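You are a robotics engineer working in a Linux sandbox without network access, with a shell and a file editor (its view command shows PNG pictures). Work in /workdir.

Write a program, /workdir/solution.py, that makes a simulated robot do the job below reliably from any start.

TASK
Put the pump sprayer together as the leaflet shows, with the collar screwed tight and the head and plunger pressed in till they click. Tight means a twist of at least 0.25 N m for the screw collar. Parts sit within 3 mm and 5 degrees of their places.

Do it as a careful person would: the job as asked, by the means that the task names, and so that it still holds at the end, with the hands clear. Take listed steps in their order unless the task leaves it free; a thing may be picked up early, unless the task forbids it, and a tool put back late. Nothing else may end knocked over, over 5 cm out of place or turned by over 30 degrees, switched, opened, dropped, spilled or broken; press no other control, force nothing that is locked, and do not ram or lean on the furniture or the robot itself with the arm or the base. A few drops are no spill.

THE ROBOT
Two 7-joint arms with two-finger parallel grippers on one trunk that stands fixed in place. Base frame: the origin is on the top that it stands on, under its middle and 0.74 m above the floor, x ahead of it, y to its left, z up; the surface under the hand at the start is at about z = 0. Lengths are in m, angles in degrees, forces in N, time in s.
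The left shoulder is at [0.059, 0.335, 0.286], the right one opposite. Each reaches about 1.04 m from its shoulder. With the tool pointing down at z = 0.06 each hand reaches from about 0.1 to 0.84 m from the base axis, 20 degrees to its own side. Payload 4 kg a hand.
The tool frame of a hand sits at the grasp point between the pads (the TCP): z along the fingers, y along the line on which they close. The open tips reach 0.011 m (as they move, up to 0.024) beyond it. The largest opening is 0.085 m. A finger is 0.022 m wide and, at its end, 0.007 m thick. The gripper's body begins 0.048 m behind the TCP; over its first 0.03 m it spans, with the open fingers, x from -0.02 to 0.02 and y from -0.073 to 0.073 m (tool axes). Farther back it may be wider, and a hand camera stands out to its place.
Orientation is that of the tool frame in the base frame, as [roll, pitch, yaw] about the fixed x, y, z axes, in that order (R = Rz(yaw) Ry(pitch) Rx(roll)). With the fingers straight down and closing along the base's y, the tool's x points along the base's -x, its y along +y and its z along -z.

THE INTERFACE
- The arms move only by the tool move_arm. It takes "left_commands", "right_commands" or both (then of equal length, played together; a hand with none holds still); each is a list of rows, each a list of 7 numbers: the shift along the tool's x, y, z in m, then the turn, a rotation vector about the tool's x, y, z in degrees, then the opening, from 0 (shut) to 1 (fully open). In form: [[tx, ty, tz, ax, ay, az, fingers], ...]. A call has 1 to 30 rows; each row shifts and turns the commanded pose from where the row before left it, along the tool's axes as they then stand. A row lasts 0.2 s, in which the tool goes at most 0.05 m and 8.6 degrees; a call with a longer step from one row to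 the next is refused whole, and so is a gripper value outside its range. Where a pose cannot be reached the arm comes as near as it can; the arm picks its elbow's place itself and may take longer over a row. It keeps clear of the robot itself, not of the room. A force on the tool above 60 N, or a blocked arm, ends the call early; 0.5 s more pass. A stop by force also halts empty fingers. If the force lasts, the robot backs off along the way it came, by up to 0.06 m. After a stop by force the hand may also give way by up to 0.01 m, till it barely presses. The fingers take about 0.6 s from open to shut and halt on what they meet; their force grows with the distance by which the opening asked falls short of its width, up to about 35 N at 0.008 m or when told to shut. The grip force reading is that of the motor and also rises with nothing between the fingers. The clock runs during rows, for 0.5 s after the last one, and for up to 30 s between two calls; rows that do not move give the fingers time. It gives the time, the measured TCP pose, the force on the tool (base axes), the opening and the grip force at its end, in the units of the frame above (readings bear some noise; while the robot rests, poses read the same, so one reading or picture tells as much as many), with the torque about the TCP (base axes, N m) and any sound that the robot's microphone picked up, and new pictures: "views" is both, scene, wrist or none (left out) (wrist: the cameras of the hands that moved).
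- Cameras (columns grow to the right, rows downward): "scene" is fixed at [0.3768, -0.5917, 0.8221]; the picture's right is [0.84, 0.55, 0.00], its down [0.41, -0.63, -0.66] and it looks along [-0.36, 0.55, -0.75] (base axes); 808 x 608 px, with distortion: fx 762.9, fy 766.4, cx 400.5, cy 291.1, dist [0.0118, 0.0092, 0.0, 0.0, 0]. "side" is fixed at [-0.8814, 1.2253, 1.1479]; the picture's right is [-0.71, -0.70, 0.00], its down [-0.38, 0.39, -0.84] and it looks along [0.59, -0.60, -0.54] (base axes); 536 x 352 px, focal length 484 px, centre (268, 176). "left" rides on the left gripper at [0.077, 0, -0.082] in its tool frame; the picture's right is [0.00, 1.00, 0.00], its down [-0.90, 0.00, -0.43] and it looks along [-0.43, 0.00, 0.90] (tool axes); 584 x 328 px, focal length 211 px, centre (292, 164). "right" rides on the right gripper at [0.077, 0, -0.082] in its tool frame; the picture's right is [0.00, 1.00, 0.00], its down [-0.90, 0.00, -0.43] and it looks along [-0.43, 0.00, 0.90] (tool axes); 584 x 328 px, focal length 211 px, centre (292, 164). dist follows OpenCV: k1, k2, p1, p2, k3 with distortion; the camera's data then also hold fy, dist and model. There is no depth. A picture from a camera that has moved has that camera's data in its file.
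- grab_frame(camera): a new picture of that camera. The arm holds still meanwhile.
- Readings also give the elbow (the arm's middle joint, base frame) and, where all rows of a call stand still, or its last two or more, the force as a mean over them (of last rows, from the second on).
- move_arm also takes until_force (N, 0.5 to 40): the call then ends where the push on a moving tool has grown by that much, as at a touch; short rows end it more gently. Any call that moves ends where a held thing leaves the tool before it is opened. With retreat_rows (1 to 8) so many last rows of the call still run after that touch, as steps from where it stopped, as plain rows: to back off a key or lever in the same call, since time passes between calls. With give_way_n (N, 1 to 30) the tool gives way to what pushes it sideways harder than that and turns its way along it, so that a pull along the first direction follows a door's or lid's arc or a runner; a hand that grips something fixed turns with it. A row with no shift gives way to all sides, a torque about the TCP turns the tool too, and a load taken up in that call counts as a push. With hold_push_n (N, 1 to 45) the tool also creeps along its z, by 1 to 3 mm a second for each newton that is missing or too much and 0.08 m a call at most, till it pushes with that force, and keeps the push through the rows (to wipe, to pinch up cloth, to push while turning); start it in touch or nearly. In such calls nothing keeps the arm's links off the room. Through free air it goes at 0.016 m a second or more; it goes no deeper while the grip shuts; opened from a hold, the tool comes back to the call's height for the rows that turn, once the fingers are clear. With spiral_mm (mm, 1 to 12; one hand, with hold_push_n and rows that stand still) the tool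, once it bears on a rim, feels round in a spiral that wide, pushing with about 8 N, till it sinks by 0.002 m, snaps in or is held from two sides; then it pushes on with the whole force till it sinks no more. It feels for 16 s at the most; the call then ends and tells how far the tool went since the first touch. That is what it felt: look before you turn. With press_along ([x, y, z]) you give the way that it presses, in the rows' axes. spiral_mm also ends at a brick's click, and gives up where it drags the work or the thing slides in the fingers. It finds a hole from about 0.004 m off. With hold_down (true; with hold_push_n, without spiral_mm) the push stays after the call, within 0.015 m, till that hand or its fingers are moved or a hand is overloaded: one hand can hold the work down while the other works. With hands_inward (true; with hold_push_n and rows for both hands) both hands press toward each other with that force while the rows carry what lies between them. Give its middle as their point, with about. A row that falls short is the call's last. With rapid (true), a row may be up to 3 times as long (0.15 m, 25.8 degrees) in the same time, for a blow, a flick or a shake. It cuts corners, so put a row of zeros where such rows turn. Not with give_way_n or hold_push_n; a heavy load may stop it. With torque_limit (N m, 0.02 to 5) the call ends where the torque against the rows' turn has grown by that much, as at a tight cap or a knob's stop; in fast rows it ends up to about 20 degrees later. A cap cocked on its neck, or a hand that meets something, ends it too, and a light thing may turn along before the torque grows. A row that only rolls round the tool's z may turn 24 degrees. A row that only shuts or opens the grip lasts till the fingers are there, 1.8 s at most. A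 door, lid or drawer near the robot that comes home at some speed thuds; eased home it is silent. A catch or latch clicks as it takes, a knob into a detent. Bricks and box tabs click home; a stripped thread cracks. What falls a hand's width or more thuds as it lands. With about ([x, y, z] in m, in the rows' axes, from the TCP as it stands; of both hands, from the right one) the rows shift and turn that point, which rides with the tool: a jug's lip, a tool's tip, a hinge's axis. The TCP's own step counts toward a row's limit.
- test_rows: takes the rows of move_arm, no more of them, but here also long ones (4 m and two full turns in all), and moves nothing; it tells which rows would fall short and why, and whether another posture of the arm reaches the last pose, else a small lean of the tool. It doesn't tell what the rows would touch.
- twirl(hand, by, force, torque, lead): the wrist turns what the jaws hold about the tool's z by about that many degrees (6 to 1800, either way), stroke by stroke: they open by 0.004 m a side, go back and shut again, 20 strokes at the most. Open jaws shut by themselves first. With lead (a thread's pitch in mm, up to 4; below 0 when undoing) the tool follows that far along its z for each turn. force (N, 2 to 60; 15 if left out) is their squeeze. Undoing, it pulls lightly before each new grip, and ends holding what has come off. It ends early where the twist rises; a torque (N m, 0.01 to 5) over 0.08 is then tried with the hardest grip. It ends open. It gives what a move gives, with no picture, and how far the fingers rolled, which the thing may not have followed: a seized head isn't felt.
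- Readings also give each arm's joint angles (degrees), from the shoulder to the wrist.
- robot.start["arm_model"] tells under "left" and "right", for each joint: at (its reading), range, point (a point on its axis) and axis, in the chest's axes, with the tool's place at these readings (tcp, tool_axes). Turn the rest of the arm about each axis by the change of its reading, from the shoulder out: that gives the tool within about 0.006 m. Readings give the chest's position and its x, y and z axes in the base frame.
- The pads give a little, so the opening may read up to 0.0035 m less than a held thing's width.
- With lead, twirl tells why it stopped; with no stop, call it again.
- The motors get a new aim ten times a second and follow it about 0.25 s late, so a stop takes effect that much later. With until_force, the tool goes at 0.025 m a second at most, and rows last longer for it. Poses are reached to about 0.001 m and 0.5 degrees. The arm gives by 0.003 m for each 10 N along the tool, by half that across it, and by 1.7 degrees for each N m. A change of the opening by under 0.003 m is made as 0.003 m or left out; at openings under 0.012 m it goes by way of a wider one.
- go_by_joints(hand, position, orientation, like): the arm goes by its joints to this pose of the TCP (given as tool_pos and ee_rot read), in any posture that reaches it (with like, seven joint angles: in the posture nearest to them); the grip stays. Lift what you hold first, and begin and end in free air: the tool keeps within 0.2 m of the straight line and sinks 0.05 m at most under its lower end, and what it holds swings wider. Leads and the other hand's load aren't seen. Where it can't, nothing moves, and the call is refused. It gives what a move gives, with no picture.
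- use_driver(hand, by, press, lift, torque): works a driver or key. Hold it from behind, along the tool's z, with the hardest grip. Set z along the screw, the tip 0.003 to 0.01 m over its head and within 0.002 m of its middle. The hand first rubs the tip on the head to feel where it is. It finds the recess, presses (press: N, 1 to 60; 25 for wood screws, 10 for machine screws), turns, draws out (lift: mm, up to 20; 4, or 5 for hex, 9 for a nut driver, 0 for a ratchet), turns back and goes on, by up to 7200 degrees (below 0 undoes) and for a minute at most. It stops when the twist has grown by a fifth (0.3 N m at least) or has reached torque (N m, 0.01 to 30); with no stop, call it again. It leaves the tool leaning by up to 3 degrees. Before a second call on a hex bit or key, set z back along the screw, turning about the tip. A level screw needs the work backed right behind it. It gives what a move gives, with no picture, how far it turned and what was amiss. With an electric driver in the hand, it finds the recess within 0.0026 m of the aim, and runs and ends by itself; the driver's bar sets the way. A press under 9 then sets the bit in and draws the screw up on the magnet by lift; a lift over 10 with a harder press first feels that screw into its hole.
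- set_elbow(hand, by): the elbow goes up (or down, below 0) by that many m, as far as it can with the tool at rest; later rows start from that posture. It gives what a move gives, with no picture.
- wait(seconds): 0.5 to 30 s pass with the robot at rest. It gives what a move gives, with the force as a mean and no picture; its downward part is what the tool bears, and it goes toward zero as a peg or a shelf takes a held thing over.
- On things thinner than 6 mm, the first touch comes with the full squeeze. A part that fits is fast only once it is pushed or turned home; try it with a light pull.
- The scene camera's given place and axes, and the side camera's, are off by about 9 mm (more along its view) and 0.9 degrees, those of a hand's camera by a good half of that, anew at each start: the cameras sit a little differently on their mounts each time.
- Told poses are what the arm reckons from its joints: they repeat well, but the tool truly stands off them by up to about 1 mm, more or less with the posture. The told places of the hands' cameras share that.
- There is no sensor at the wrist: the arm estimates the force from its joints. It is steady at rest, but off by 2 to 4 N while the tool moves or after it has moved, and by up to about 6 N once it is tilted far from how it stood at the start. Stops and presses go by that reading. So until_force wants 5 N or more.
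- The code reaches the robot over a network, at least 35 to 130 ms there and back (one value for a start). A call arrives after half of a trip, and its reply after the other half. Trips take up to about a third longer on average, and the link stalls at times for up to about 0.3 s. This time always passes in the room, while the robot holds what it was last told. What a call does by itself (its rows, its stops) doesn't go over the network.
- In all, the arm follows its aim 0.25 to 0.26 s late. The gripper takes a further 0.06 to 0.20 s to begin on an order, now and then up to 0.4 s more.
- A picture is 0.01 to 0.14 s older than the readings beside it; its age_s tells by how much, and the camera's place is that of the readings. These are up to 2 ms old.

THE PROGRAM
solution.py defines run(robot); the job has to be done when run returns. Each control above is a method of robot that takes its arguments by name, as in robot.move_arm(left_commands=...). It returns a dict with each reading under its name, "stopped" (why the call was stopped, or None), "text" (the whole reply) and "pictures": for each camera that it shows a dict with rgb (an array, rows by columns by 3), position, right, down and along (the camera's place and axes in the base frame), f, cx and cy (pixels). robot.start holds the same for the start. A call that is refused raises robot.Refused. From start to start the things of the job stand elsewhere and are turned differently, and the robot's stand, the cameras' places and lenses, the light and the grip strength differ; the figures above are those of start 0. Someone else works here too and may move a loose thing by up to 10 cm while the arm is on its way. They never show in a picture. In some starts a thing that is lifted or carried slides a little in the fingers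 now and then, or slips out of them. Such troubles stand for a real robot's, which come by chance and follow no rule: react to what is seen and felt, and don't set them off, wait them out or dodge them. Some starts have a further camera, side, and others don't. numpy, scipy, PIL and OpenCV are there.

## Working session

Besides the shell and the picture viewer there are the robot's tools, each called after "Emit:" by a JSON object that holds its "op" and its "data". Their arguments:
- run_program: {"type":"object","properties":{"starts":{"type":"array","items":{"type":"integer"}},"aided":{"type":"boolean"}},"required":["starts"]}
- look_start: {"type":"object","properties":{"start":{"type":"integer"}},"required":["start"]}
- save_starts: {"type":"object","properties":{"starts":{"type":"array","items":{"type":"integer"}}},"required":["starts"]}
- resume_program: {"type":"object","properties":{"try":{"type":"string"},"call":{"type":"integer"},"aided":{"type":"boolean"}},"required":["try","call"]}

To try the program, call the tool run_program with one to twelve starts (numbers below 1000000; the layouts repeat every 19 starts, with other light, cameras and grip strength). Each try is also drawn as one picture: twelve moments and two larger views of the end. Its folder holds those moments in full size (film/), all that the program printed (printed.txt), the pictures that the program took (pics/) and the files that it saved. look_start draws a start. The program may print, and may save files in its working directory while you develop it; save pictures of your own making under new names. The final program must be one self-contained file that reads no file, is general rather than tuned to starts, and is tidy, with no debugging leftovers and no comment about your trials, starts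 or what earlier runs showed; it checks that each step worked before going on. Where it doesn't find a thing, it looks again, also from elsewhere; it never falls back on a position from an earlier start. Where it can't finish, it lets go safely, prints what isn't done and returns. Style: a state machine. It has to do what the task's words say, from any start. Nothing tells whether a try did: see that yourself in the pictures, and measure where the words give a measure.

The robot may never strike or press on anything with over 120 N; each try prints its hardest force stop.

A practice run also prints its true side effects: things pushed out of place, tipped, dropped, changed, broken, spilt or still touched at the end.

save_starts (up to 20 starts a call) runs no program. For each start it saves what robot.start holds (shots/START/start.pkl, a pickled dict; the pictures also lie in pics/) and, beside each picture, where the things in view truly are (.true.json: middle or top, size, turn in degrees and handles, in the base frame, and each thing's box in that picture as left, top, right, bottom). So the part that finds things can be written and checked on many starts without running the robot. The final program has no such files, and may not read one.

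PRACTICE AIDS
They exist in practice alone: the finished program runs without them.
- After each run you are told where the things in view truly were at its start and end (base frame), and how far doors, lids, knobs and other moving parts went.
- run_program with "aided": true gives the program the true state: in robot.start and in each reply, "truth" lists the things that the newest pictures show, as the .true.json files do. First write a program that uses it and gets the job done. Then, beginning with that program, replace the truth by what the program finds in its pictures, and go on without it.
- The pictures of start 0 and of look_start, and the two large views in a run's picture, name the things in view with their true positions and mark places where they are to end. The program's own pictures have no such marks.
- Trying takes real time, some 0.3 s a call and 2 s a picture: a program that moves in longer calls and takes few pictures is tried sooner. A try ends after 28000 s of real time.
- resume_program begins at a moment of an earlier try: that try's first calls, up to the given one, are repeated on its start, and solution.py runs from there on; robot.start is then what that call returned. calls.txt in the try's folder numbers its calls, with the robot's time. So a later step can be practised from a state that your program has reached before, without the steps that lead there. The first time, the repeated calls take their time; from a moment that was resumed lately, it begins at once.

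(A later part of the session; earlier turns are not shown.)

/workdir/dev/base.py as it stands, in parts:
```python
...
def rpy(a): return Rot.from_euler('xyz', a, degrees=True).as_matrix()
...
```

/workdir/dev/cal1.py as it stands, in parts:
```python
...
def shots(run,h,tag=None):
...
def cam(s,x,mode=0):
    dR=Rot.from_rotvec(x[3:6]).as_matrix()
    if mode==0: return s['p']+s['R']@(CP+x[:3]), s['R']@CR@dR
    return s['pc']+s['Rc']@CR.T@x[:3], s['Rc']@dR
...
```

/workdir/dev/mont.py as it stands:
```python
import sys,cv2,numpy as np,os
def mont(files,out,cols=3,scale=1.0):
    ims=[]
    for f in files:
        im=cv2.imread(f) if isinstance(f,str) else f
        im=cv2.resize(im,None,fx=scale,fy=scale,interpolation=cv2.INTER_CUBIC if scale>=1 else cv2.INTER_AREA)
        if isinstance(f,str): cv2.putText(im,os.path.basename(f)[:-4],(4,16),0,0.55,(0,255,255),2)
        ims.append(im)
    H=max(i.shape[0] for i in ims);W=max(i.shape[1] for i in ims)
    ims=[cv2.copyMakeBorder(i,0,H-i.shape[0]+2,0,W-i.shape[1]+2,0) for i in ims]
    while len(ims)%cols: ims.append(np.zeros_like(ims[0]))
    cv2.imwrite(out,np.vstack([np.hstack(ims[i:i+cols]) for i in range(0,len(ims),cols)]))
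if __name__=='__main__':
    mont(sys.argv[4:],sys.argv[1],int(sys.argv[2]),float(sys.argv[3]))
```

View /workdir/start0/pics/000_scene.png

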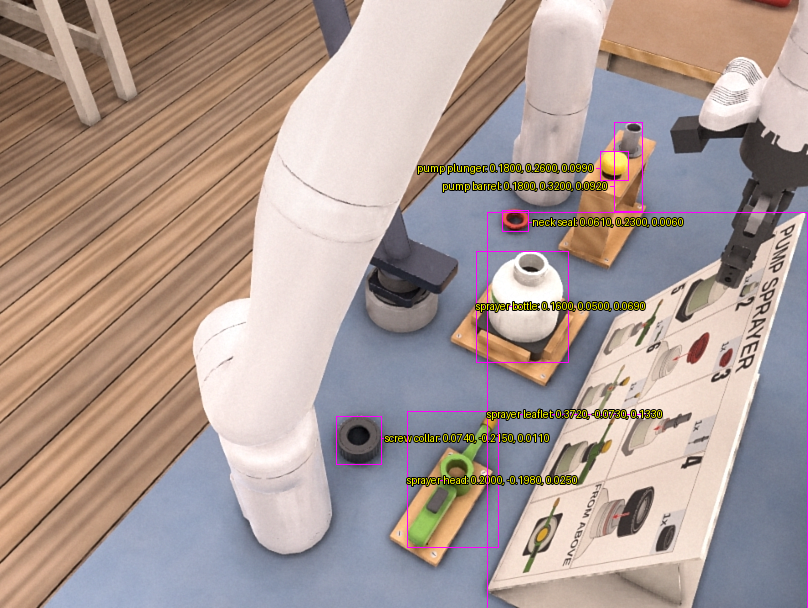

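```bash
cd /workdir && ls runs/009_start10/pics | grep png; python3 dev/mont.py v/a.png 3 1.0 $(ls runs/009_start10/pics/*_left.png | sed -n 2,8p) $(ls runs/009_start10/pics/*_right.png | tail -4)
```

```text
000_left.png
000_right.png
000_scene.png
000_side.png
007_left.png
008_left.png
009_left.png
011_left.png
012_left.png
014_left.png
015_left.png
022_right.png
023_right.png
024_right.png
026_right.png
027_right.png
029_right.png
030_right.png
038_right.png
040_right.png
043_right.png
045_right.png
```

View /workdir/v/a.png

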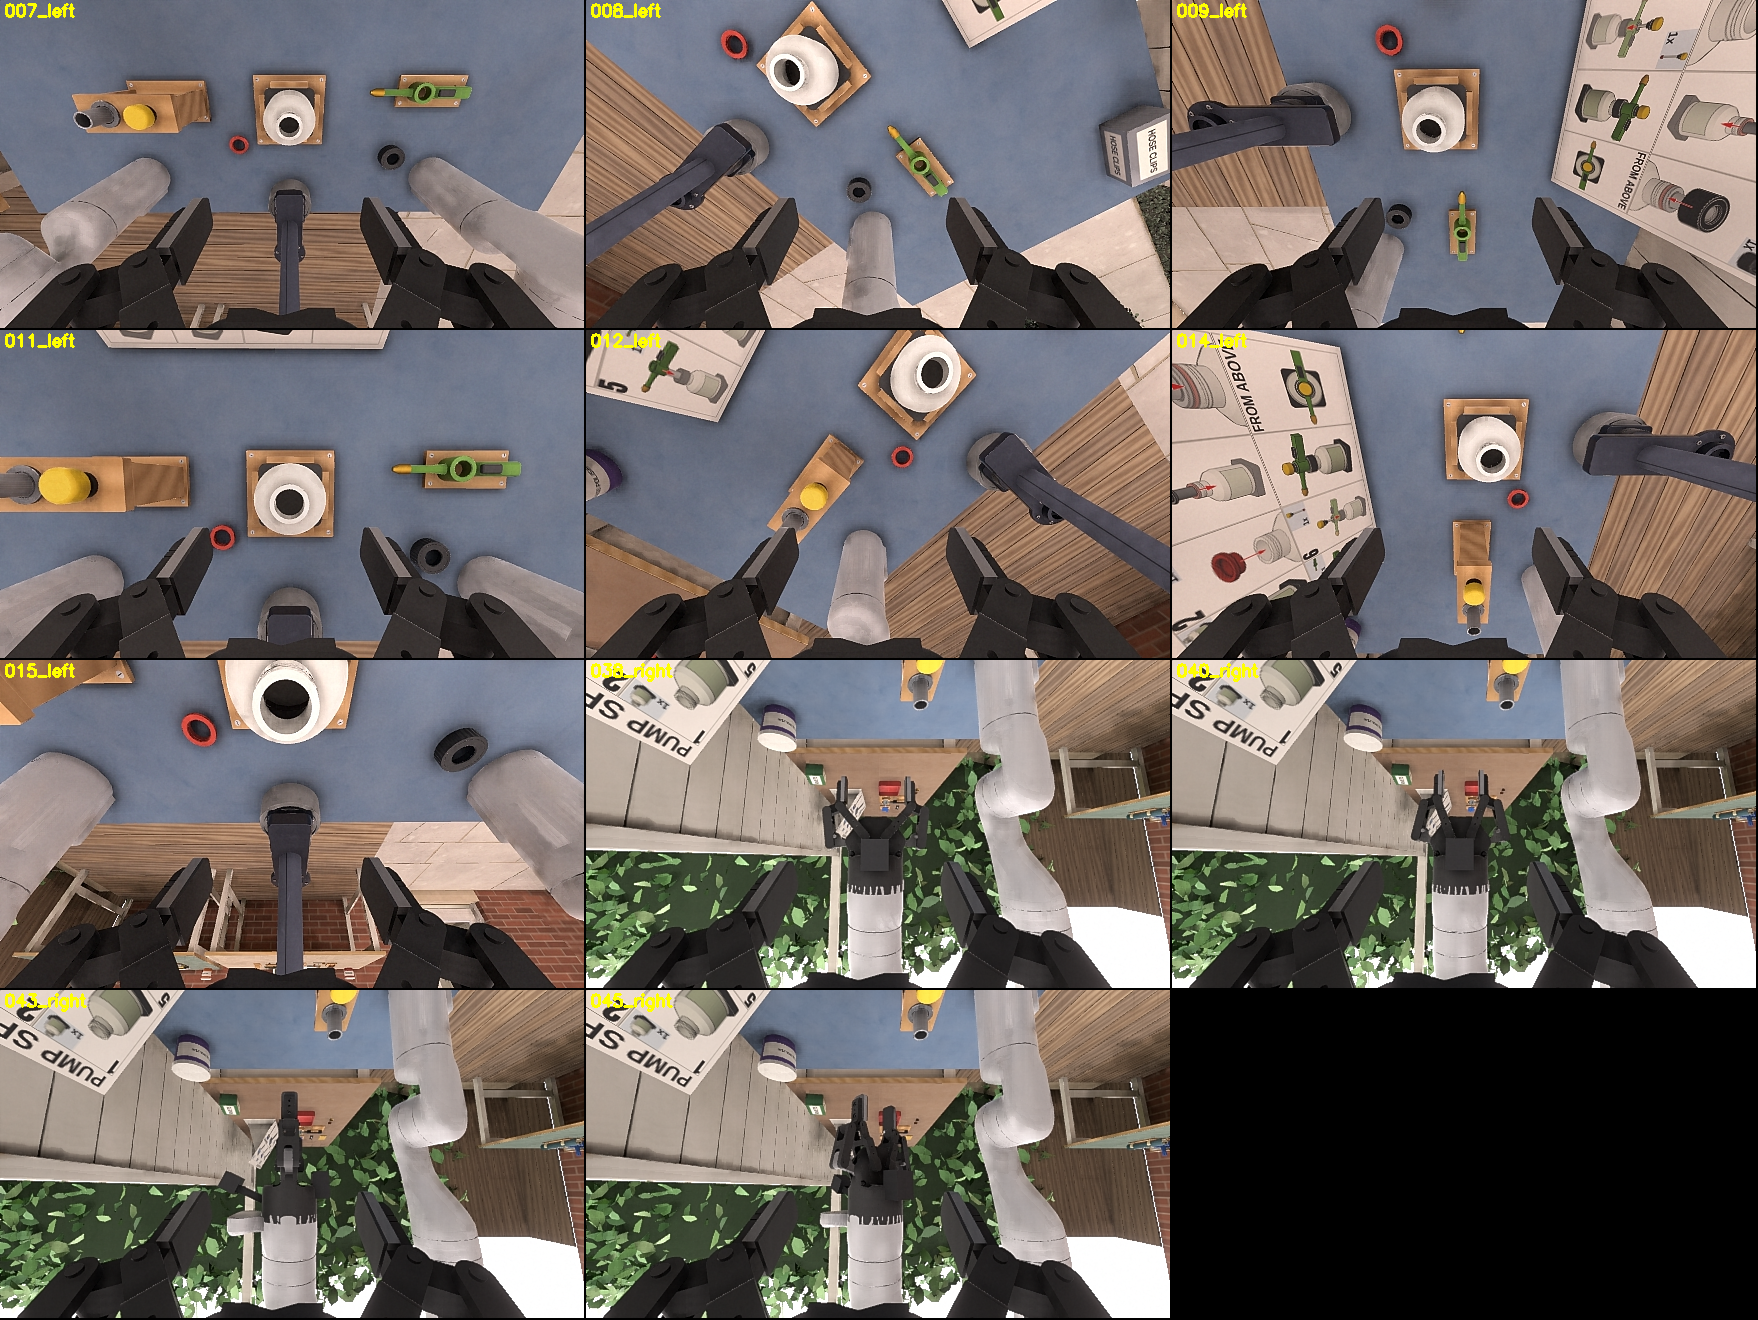

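```bash
cd /workdir && cat > /tmp/q.py <<'E'
import pickle,sys,numpy as np
for run in sys.argv[1:]:
    st,log=pickle.load(open(f'/workdir/runs/{run}/log.pkl','rb'))
    prev={}
    print(run)
    for t,n,kw,r in log:
        for h in('left','right'):
            if h+'_joint angles' not in r: continue
            q=np.array(r[h+'_joint angles'])
            if h not in prev or abs(q-prev[h]).max()>4:
                print(f"{t:10s}{n:13s}{h[0]} t={r['time']:6.1f}",np.array(r[h+'_tool_pos']).round(2),np.round(r[h+'_ee_rot'][2]),q.round(0).astype(int),np.array(r[h+'_elbow']).round(2))
                prev[h]=q
print({k:st['arm_model']['left'][k] for k in('range','at','point')})
E
python3 /tmp/q.py 004_start10 006_start10 008_start10
```

```text
004_start10
J         go_by_joints l t=  10.2 [0.25 0.55 0.36] 90.0 [-56  -3  -7  99   0  83 -40] [0.04 0.32 0.71]
J         go_by_joints r t=  10.2 [ 0.37 -0.09  0.38] -180.0 [ 23  12 -20  81   4  88 138] [ 0.14 -0.3   0.7 ]
J         go_by_joints r t=  21.9 [0.14 0.11 0.25] 0.0 [ 80  22   1  90   0  68 -79] [ 0.09 -0.18  0.68]
S0.       move_arm     r t=  23.9 [0.14 0.11 0.06] 0.0 [ 80  38   0 105   0  37 -79] [ 0.11 -0.08  0.62]
S1        move_arm     r t=  27.0 [0.14 0.11 0.03] 0.0 [ 80  41   0 106  -1  32 -79] [ 0.11 -0.06  0.6 ]
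S2        move_arm     r t=  30.4 [0.14 0.11 0.2 ] 0.0 [ 79  25  -1  96   0  60 -80] [ 0.1  -0.16  0.67]
S3.       move_arm     r t=  32.2 [0.21 0.   0.18] 0.0 [ 66  16   1 112   0  52 -65] [ 0.11 -0.22  0.69]
S4.       move_arm     r t=  34.3 [0.21 0.   0.16] 0.0 [ 66  18   1 115   0  47 -65] [ 0.12 -0.21  0.69]
S7        move_arm     r t=  43.3 [0.21 0.   0.3 ] 0.0 [ 65   9   0  98   0  73 -65] [ 0.09 -0.27  0.7 ]
S8        move_arm     r t=  45.5 [ 0.3  -0.3   0.35] -0.0 [ 44 -12  29 108   6  83 -16] [ 0.  -0.4  0.7]
B0        move_arm     l t=  47.8 [0.23 0.27 0.3 ] 90.0 [-47 -26 -38 121 -16  80 -76] [-0.07  0.2   0.66]
B1.       move_arm     l t=  49.3 [0.23 0.27 0.2 ] 90.0 [-53 -18 -53 136 -17  57 -79] [-0.03  0.23  0.69]
B2.       move_arm     l t=  51.5 [0.23 0.27 0.17] 90.0 [-59 -11 -66 140 -14  45 -86] [0.01 0.26 0.7 ]
B3        move_arm     l t=  56.1 [0.23 0.27 0.33] 90.0 [-45 -26 -35 116 -15  86 -76] [-0.08  0.2   0.66]
B4.       move_arm     l t=  58.5 [0.21 0.   0.3 ] 90.0 [ -60  -42  -77   97  -40   93 -106] [-0.09  0.09  0.6 ]
B5        move_arm     l t=  63.0 [ 0.21 -0.    0.24] 90.0 [ -61  -43  -84  105  -43   83 -104] [-0.09  0.08  0.59]
          move_arm     l t=  66.6 [ 0.21 -0.    0.2 ] 90.0 [ -63  -42  -91  110  -44   74 -104] [-0.08  0.08  0.59]
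006_start10
park      go_by_joints l t=  75.0 [ 0.21 -0.    0.22] 90.0 [ -62  -41  -89  107  -42   78 -106] [-0.08  0.09  0.6 ]
park      go_by_joints r t=  75.0 [ 0.15 -0.88  0.35] -90.0 [-80  36   2  49  -1  96  -9] [ 0.1  -0.57  0.63]
C0        move_arm     l t=  76.4 [0.21 0.   0.25] 64.0 [-60 -34 -92 104 -35  77 -87] [-0.07  0.13  0.63]
C1.       move_arm     l t=  79.0 [ 0.11 -0.23  0.06] 64.0 [ -80  -52 -146   80  -31   57 -124] [-0.02  0.    0.54]
C2        move_arm     l t=  82.1 [ 0.11 -0.23  0.03] 64.0 [ -81  -54 -150   81  -31   53 -124] [-0.01 -0.01  0.53]
C3        move_arm     l t=  85.4 [ 0.11 -0.23  0.17] 64.0 [ -80  -44 -145   74  -25   70 -129] [-0.01  0.04  0.58]
C4.       move_arm     l t=  87.8 [ 0.21 -0.    0.22] 64.0 [ -84  -18 -137  108  -14   60 -111] [0.03 0.2  0.68]
C5        move_arm     l t=  92.9 [ 0.21 -0.    0.15] 64.0 [ -88  -23 -139  114  -20   49 -105] [0.04 0.16 0.67]
          twirl        l t= 148.5 [ 0.21 -0.    0.15] -116.0 [ -77  -29 -124  114  -30   53   86] [-0.    0.13  0.65]
          twirl        l t= 195.9 [ 0.21 -0.    0.15] -134.0 [ -72  -34 -115  114  -36   56  110] [-0.03  0.11  0.63]
008_start10
H0        move_arm     l t= 210.7 [0.21 0.   0.22] -141.0 [ -68  -26 -111  107  -26   65  107] [-0.03  0.16  0.66]
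H0        move_arm     r t= 210.7 [ 0.15 -0.88  0.35] -90.0 [-80  36   2  49  -1  96  -9] [ 0.1  -0.57  0.63]
H0        move_arm     l t= 211.8 [ 0.21 -0.    0.3 ] -141.0 [ -63  -20 -106   97  -20   78  101] [-0.02  0.2   0.68]
H0        move_arm     l t= 214.0 [ 0.25 -0.25  0.22] -90.0 [ -88  -57 -113   52  -51   94   45] [ 0.03 -0.02  0.51]
H1        move_arm     l t= 216.2 [ 0.25 -0.25  0.12] -45.0 [ -84  -65 -110   62  -58   86    6] [ 0.01 -0.05  0.46]
H1        move_arm     l t= 218.3 [ 0.25 -0.25  0.09] -0.0 [ -83  -70 -106   64  -65   86  -36] [ 0.   -0.06  0.43]
H1        move_arm     l t= 221.7 [ 0.25 -0.25  0.09] -90.0 [ -85  -65 -116   64  -56   80   50] [ 0.01 -0.05  0.46]
H2.       move_arm     l t= 223.1 [ 0.25 -0.25  0.04] -90.0 [ -86  -68 -118   66  -58   75   52] [ 0.01 -0.06  0.44]
H3        move_arm     l t= 227.0 [ 0.25 -0.25  0.24] -90.0 [ -88  -56 -113   50  -50   97   44] [ 0.04 -0.02  0.52]
H4.       move_arm     l t= 229.4 [ 0.21 -0.    0.21] -90.0 [-63 -35 -98 108 -37  71  68] [-0.06  0.12  0.63]
          move_arm     l t= 237.3 [ 0.21 -0.    0.18] -90.0 [ -66  -37 -101  112  -40   66   71] [-0.06  0.1   0.62]
H6        move_arm     l t= 242.1 [0.21 0.   0.21] -90.0 [-63 -35 -98 108 -36  71  67] [-0.06  0.12  0.63]
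P0        move_arm     l t= 243.4 [ 0.21 -0.    0.3 ] -90.0 [-59 -30 -92  97 -29  84  61] [-0.06  0.15  0.65]
P0        go_by_joints l t= 248.9 [0.23 0.21 0.3 ] -0.0 [ 34 -13  -1 119   0  74 -34] [-0.02  0.39  0.7 ]
P1.       move_arm     l t= 250.5 [0.23 0.21 0.19] 0.0 [ 33  -4  -2 135   0  49 -35] [0.04 0.35 0.71]
P2.       move_arm     l t= 252.6 [0.23 0.21 0.16] 0.0 [ 33   0  -2 138   0  41 -35] [0.06 0.34 0.71]
P3        move_arm     l t= 257.2 [0.23 0.21 0.33] 0.0 [ 34 -14  -1 114   0  80 -35] [-0.02  0.39  0.69]
P4.       move_arm     l t= 259.4 [ 0.21 -0.    0.31] 0.0 [ 47   9 -22  97   4  74 -70] [0.11 0.29 0.7 ]
P5        move_arm     l t= 265.1 [ 0.21 -0.    0.25] 0.0 [ 47  12 -21 105   5  64 -70] [0.12 0.27 0.7 ]
P6        move_arm     l t= 268.3 [ 0.21 -0.    0.21] 0.0 [ 49  16 -21 110   7  56 -73] [0.14 0.25 0.69]
P7        move_arm     l t= 277.6 [0.21 0.   0.24] 0.0 [ 48  13 -21 106   5  62 -70] [0.13 0.26 0.7 ]
{'range': [[-175.0, 175.0], [-126.0, 126.0], [-175.0, 175.0], [2.0, 145.0], [-175.0, 175.0], [-117.0, 117.0], [-175.0, 175.0]], 'at': [-35.21, 26.9, -70.14, 77.84, 25.19, 92.13, 148.3], 'point': [[0.06, 0.33, -0.1283], [0.0569, 0.3344, 0.0], [0.131, 0.3945, 0.1877], [0.2056, 0.4445, 0.378], [0.3797, 0.3302, 0.3885], [0.4696, 0.2743, 0.3925], [0.4696, 0.2741, 0.2251]]}
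```

```bash
cd /workdir && cat > dev/geo1.py <<'E'
exec(open('/workdir/dev/cal1.py').read().split("if __name__")[0])
CAL={('10','left'):(-2.6,2.96,-3.64,.595,.104,.067),('10','right'):(3.17,6.36,-5.45,-.716,-.557,-.183),('5','left'):(-5.29,-1.92,7.04,.102,-.607,.546),('5','right'):(1.43,4.31,.05,.443,.467,.048),('14','left'):(-1.23,-2.21,-6.63,-.203,.009,-.309),('14','right'):(-3.23,.58,5.26,.461,.006,.24)}
def X(s,h): c=np.array(CAL[(s,h)]);return np.r_[c[:3]/1e3,np.radians(c[3:])]
def proj(C,P):
    q=(np.atleast_2d(P)-C[0])@C[1];return q[:,:2]/np.maximum(q[:,2:],1e-3)*211.3+(291.5,163.5)
def box(x0,x1,y0,y1,z0,z1):
    v=[(x,y,z) for x in(x0,x1) for y in(y0,y1) for z in(z0,z1)]
    return [np.array([v[i],v[j]]) for i in range(8) for j in range(i) if bin(i^j).count('1')==1]
def circ(c,r,n=40):
    t=np.linspace(0,2*np.pi,n+1);return [np.array(c)+np.c_[r*np.cos(t),r*np.sin(t),0*t]]
def draw(s,x,lines,k=2,col=(0,255,255)):
    im=cv2.resize(s['rgb'][...,::-1],None,fx=k,fy=k,interpolation=cv2.INTER_CUBIC);C=cam(s,x)
    for l in lines:
        if (((l-C[0])@C[1])[:,2]<0.01).any(): continue
        cv2.polylines(im,[(((proj(C,l)+.5)*k-.5)*16).astype(np.int32)],False,col,1,cv2.LINE_AA,4)
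    return im
def tri(S,x,uv):
    A=np.zeros((3,3));b=np.zeros(3)
    for s,u in zip(S,uv):
        C=cam(s,x);d=C[1]@np.r_[(np.array(u)-(291.5,163.5))/211.3,1];d/=np.linalg.norm(d);M=np.eye(3)-np.outer(d,d);A+=M;b+=M@C[0]
    return np.linalg.solve(A,b)
def onz(s,x,u,z):
    C=cam(s,x);d=C[1]@np.r_[(np.array(u)-(291.5,163.5))/211.3,1];return C[0]+d*(z-C[0][2])/d[2]
E
cat > /tmp/a.py <<'E'
exec(open('/workdir/dev/geo1.py').read())
import sys;sys.path.insert(0,'/workdir/dev');from mont import mont
S=shots('009_start10','left','cal');x=X('10','left')
L=box(-0.09,0.065,-0.028,0.028,0.09,0.1)+circ((0,0,0),0.046)+circ((0,0,0.05),0.046)
L+=[np.array([[0.01,y,0.1],[-0.15,y,0.4]]) for y in(-0.015,0.015)]
L+=box(0.14,0.28,-0.07,0.07,0,0.009)+box(0.195,0.265,0.15,0.31,0,0.13)+box(0.215,0.285,-0.34,-0.2,0,0.009)
mont([draw(S[i],x,L,1.5) for i in(0,2,5,3)],'/workdir/v/a.png',2)
E
python3 /tmp/a.py
```

```text
(no output)
```

View /workdir/v/a.png

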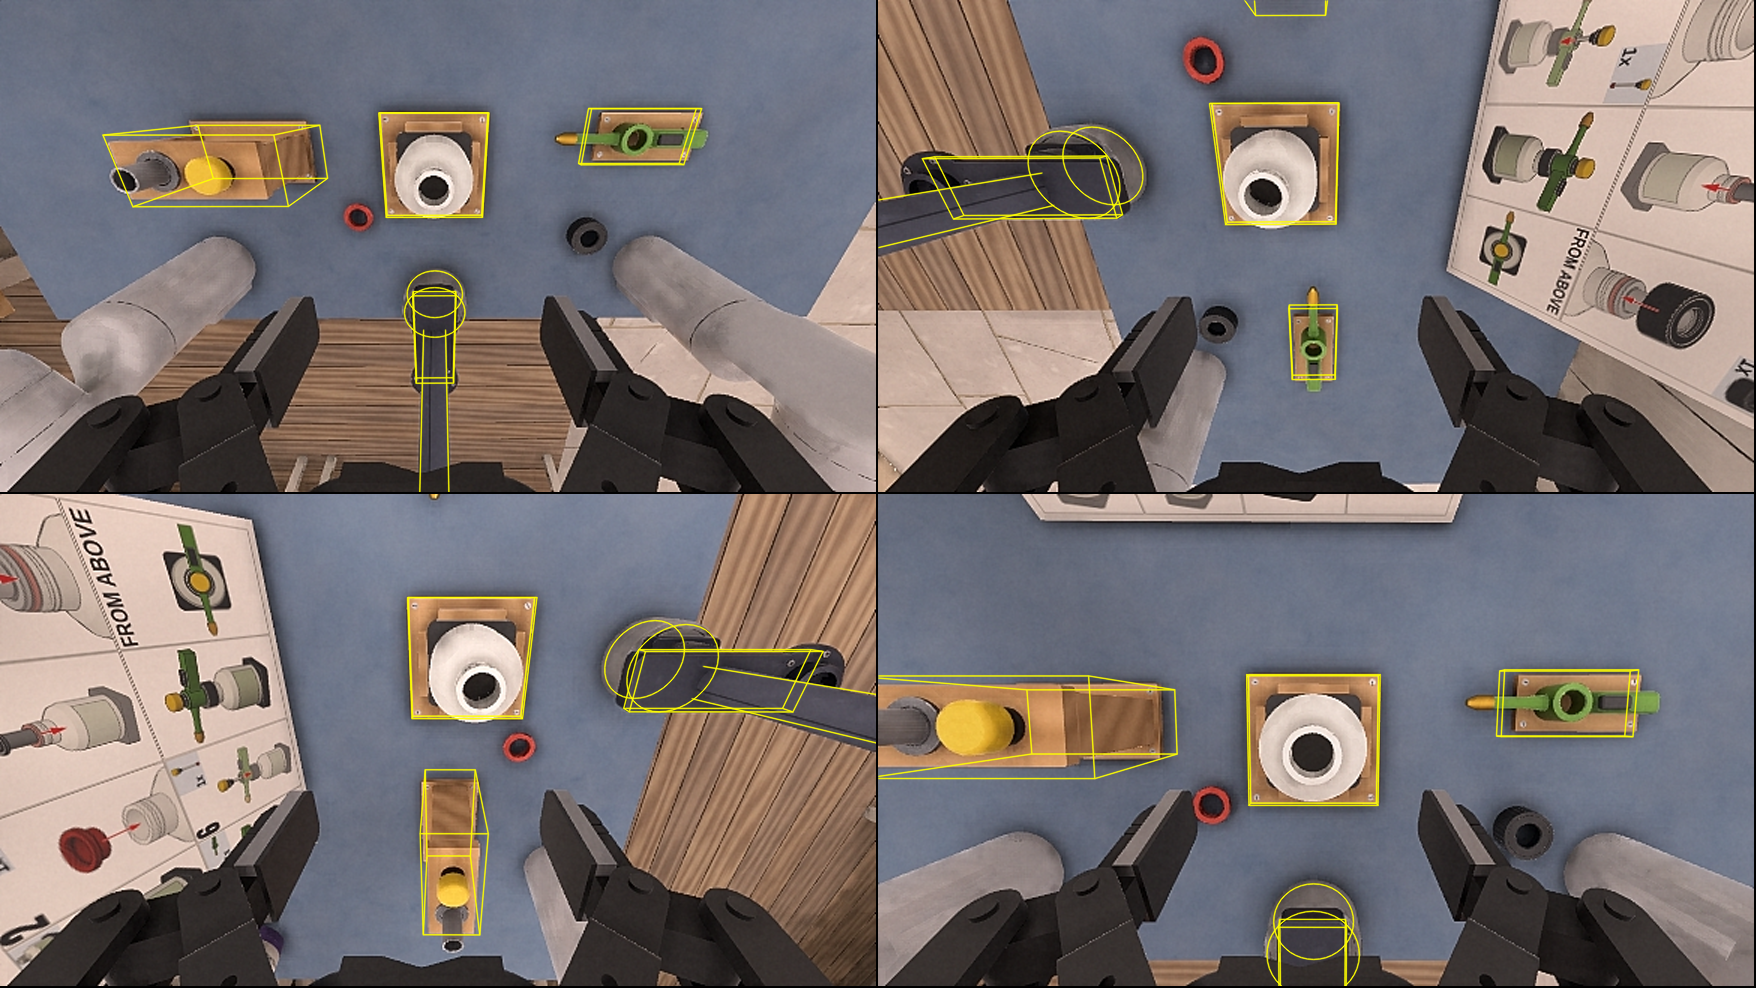

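```bash
cd /workdir && cat > /tmp/a.py <<'E'
exec(open('/workdir/dev/geo1.py').read())
import sys;sys.path.insert(0,'/workdir/dev');from mont import mont
S=shots('009_start10','left','cal');x=X('10','left')
f=lambda u,o=(0,0):((np.array(u)-o)+.5)/1.5-.5
for u in[(108,142),(267,140),(268,198),(131,201)]:print('racktop',onz(S[0],x,f(u),0.128))
print('rack tri',tri([S[0],S[3]],x,[f((267,140)),f((1063,684),(878,494))]),tri([S[0],S[3]],x,[f((268,198)),f((1067,765),(878,494))]))
for u in[(192,123),(306,123),(314,181)]:print('rackbase',onz(S[0],x,f(u),0.008))
for u in[(1518,675),(1633,675),(1636,730),(1515,730)]:print('board',onz(S[3],x,f(u,(878,494)),0.008))
for u in[(1041,520),(1454,520)]:print('leaf',onz(S[3],x,f(u,(878,494)),0.0))
print('leaf',onz(S[2],x,f((1448,270),(878,0)),0.0),onz(S[5],x,f((305,790),(0,494)),0.0))
H=shots('009_start10','right','hand');xr=X('10','right');ims=[]
for s in H[1:3]+H[:1]:
    r=s['r'];p=np.array(r['left_tool_pos']);R=rpy(r['left_ee_rot'])
    L=[]
    ax=0 if s is H[2] else 1
    for a in np.arange(-0.1,0.101,0.02):
        P=np.zeros((2,3));P[:,ax]=a;P[:,2]=(0.02,-0.2);L.append(p+P@R.T)
    for z in np.arange(0.02,-0.201,-0.02):
        P=np.zeros((2,3));P[:,ax]=(-0.1,0.1);P[:,2]=z;L.append(p+P@R.T)
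    s=dict(s);s['rgb']=(255*(s['rgb']/255.)**0.55).astype(np.uint8)
    im=draw(s,xr,L,3.6);im0=draw(s,xr,[],3.6);im=cv2.addWeighted(im,.45,im0,.55,0)
    ims.append(im[int(90*3.6):int(290*3.6),int(212*3.6):int(368*3.6)])
mont(ims,'/workdir/v/a.png',3)
E
python3 /tmp/a.py
```

```text
racktop [0.2582 0.3097 0.128 ]
racktop [0.2599 0.1581 0.128 ]
racktop [0.203  0.1698 0.128 ]
racktop [0.2001 0.3112 0.128 ]
rack tri [0.2598 0.1491 0.15  ] [0.2039 0.1684 0.1303]
rackbase [0.2678 0.3103 0.008 ]
rackbase [0.2677 0.1641 0.008 ]
rackbase [0.1925 0.166  0.008 ]
board [ 0.2794 -0.2154  0.008 ]
board [ 0.2794 -0.336   0.008 ]
board [ 0.2216 -0.3442  0.008 ]
board [ 0.2215 -0.2154  0.008 ]
leaf [0.4384 0.2813 0.    ]
leaf [ 0.4382 -0.1457  0.    ]
leaf [ 0.4389 -0.1433  0.    ] [0.439  0.1848 0.    ]
```

View /workdir/v/a.png

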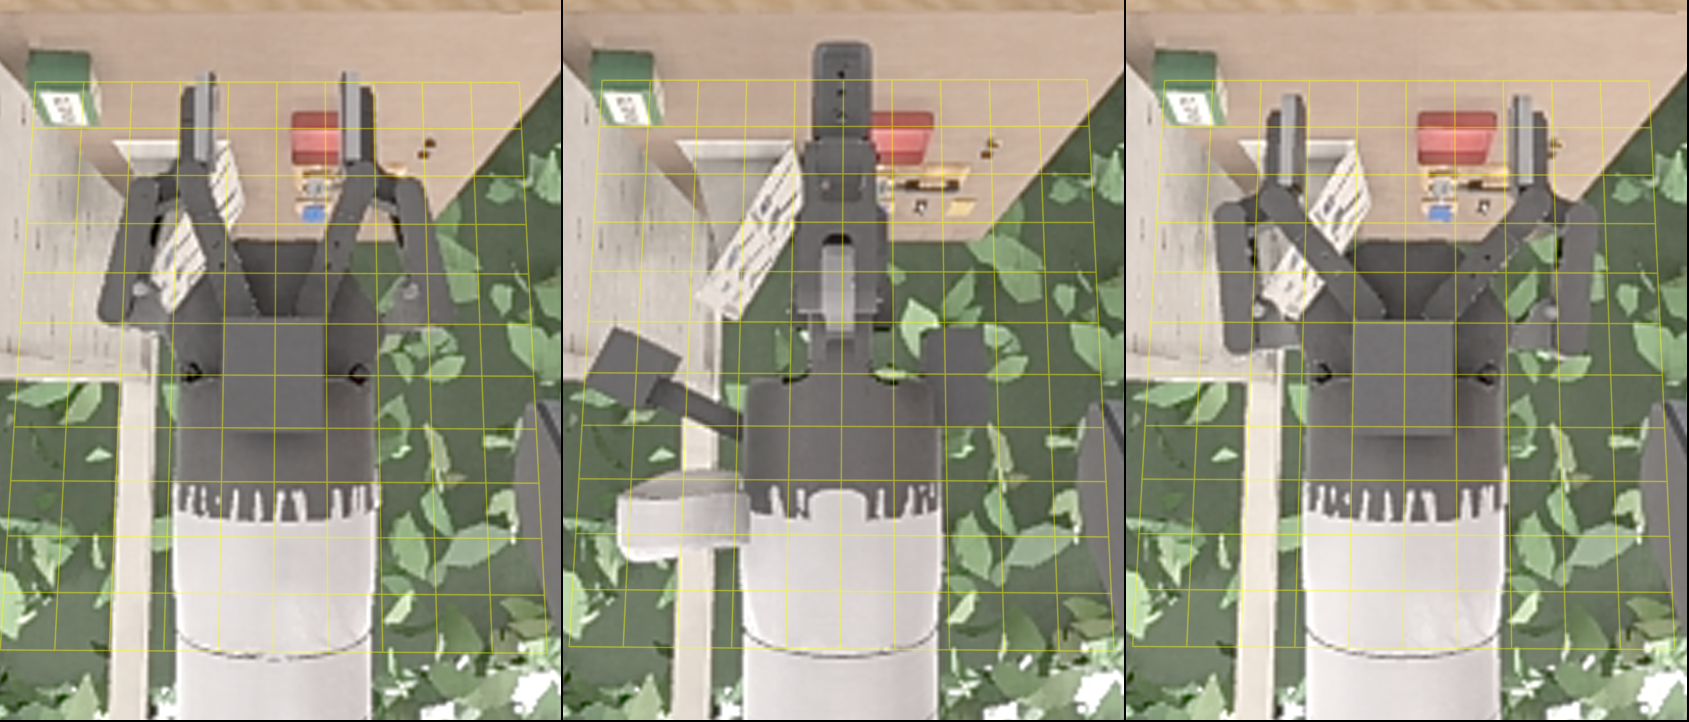

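```bash
cd /workdir && cat rect_leaf.py | head -40; ls v pics; df -h . | tail -1; cat runs/008_start10/calls.txt | tail -5; ls runs/008_start10
```

```text
import cv2,numpy as np
im=cv2.imread('shots/11/pics/000_scene.png')
c=im[0:400,130:520]
cv2.imwrite('v/leaf.png',cv2.resize(c,None,fx=3.5,fy=3.5,interpolation=cv2.INTER_CUBIC))
im=cv2.imread('shots/0/pics/000_right.png')
cv2.imwrite('v/leaf2.png',cv2.resize(im[::-1,::-1][40:300,120:584],None,fx=3.5,fy=3.5,interpolation=cv2.INTER_CUBIC))
pics:

v:
a.png
leaf.png
leaf2.png
m.png
sc0.png
sc12.png
sc18.png
sc6.png
/dev/vda        252G  1.8G   80G   3% /
81 270.5 s move_arm
82 272.7 s move_arm
83 274.9 s move_arm
84 276.6 s move_arm
85 277.6 s move_arm
calls.txt
film
film.png
log.pkl
pics
printed.txt
solution.py
```

View /workdir/v/leaf.png

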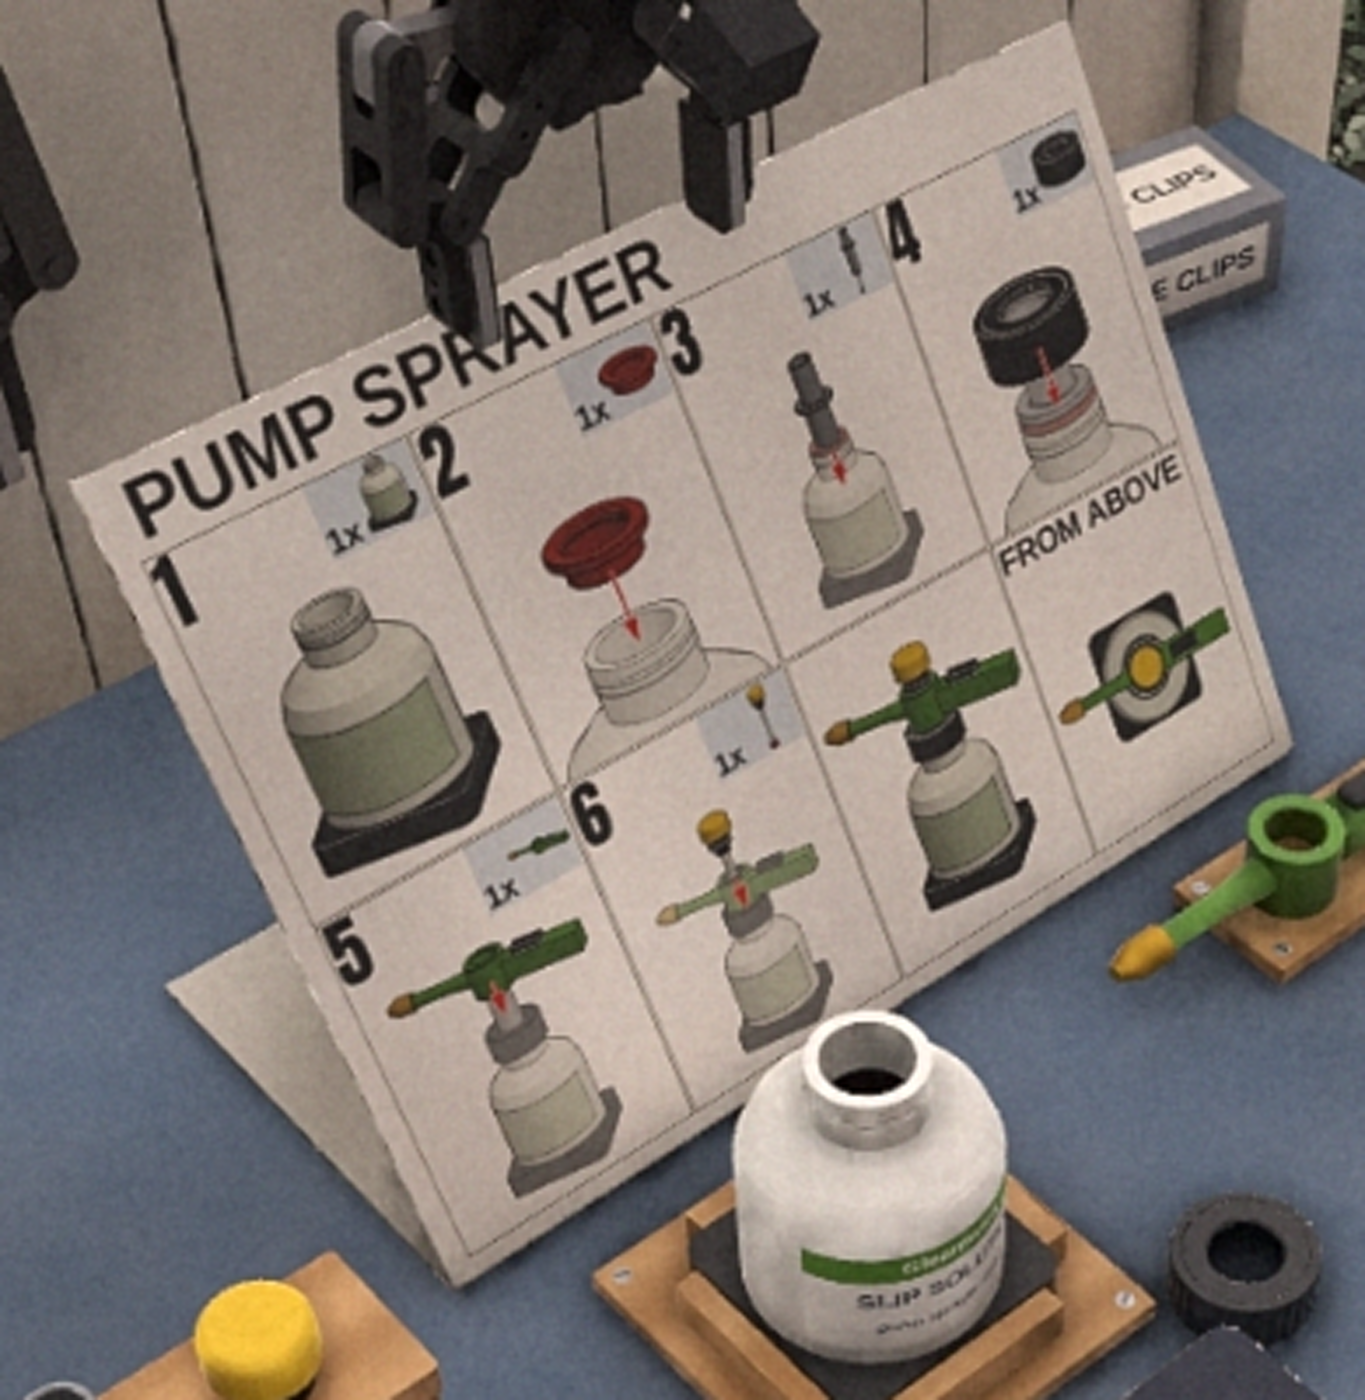

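View /workdir/runs/008_start10/film.png

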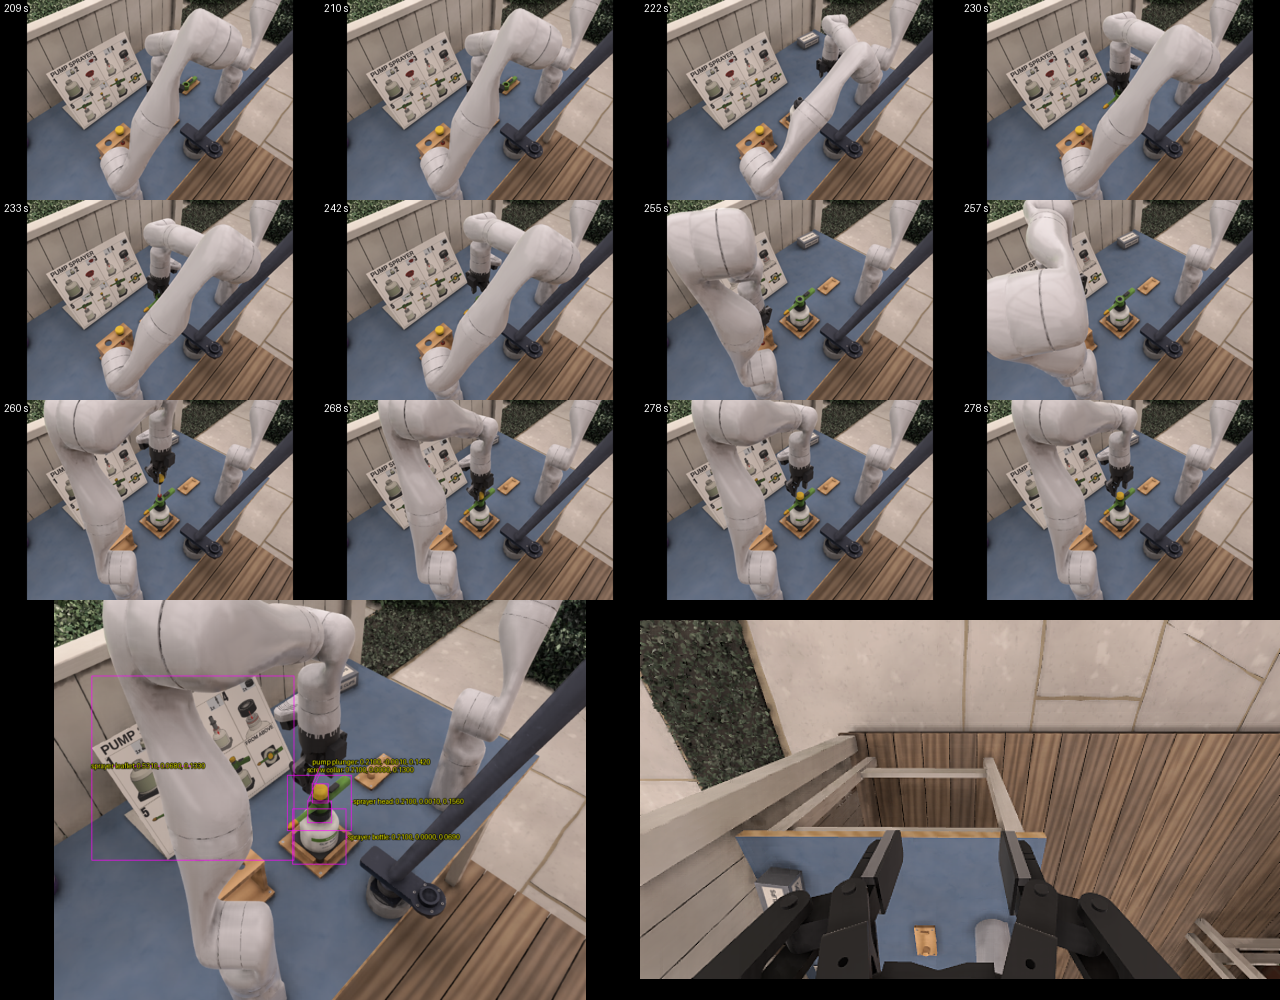

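```bash
cd /workdir && cat > /tmp/a.py <<'E'
import cv2,sys,pickle
sys.path.insert(0,'/workdir/dev');from mont import mont
ims=[]
for r,n in[('004',x) for x in('008_right','010_right','011_right','013_right','015_right','017_right','018_right','019_right','025_left','028_left','031_left','033_left')]:
    im=cv2.imread(f'runs/{r}_start10/pics/{n}.png')[110:300,192:392].copy();im=cv2.resize(im,None,fx=2,fy=2,interpolation=cv2.INTER_CUBIC);cv2.putText(im,n,(4,16),0,0.55,(0,255,255),2);ims.append(im)
mont(ims,'v/a.png',4)
st,log=pickle.load(open('runs/004_start10/log.pkl','rb'))
for t,n,kw,r in log[:18]:
    tr=[(x['centre'],x['size'],x['tilt']) for x in r.get('truth') or [] if 'seal' in x['name']]
    print(t,r['right_tool_pos'],r['right_gripper_width'],r['right_grip_force'],r['right_force'],tr)
E
python3 /tmp/a.py
```

```text
J [0.366, -0.0863, 0.3798] 0.0853 0.0 [0.0, 0.0, 0.0] [([0.139, 0.11, 0.006], [0.041, 0.041, 0.012], 0)]
J [0.1391, 0.1103, 0.2502] 0.0853 0.0 [1.3, -0.3, -0.6] [([0.139, 0.11, 0.006], [0.041, 0.041, 0.012], 0)]
S0. [0.1389, 0.1105, 0.06] 0.0552 0.1 [-0.4, -0.2, -0.7] [([0.139, 0.11, 0.006], [0.041, 0.041, 0.012], 0)]
S0 [0.1395, 0.1096, 0.0599] 0.0552 0.1 [-0.6, 0.0, -0.8] [([0.139, 0.11, 0.006], [0.041, 0.041, 0.012], 0)]
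S1. [0.1383, 0.1101, 0.0283] 0.0552 0.1 [0.0, 0.5, -0.9] [([0.139, 0.11, 0.006], [0.041, 0.041, 0.012], 0)]
S1 [0.1397, 0.1099, 0.0285] 0.0552 0.2 [-0.6, 0.1, -0.1] [([0.139, 0.11, 0.006], [0.041, 0.041, 0.012], 0)]
jaw [0.1397, 0.1101, 0.0284] 0.0189 30.6 [0.2, 1.0, 2.1] [([0.139, 0.11, 0.006], [0.041, 0.041, 0.012], 0)]
S2 [0.1388, 0.1093, 0.1992] 0.0189 30.6 [-0.1, -0.1, -0.3] [([0.138, 0.109, 0.177], [0.041, 0.041, 0.012], 0)]
S3. [0.2091, 0.0004, 0.1848] 0.0183 30.7 [-0.9, 1.0, -0.3] [([0.209, 0.0, 0.163], [0.041, 0.041, 0.012], 0)]
S3 [0.2108, 0.0004, 0.185] 0.0183 31.7 [-1.0, 0.8, 0.0] [([0.21, 0.001, 0.163], [0.041, 0.041, 0.012], 0)]
S4. [0.21, 0.0002, 0.1632] 0.0183 31.0 [-0.1, 0.1, 0.6] [([0.21, 0.0, 0.141], [0.041, 0.041, 0.012], 1)]
S4 [0.2101, 0.0002, 0.1635] 0.0183 30.8 [-0.2, -0.4, -0.7] [([0.21, 0.0, 0.141], [0.041, 0.041, 0.012], 0)]
S5 [0.2095, -0.0002, 0.1532] 0.0183 31.4 [0.3, -0.7, 0.3] [([0.209, 0.0, 0.131], [0.041, 0.041, 0.012], 0)]
 [0.2097, 0.0003, 0.1529] 0.0183 30.7 [-1.1, -3.7, 13.8] [([0.209, 0.0, 0.131], [0.041, 0.041, 0.012], 0)]
jaw [0.2097, 0.0002, 0.153] 0.0552 0.0 [0.6, 0.1, -0.7] [([0.21, 0.001, 0.127], [0.041, 0.041, 0.012], 0)]
S6 [0.2102, -0.0003, 0.1838] 0.0552 0.0 [-0.4, 1.0, -0.1] [([0.21, 0.001, 0.127], [0.041, 0.041, 0.012], 0)]
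S7 [0.2099, 0.0005, 0.2996] 0.0552 0.0 [1.6, -1.0, -0.3] [([0.21, 0.001, 0.127], [0.041, 0.041, 0.012], 0)]
S8 [0.2988, -0.3007, 0.3502] 0.0552 0.1 [0.3, 1.6, -0.9] [([0.21, 0.001, 0.127], [0.041, 0.041, 0.012], 0)]
```

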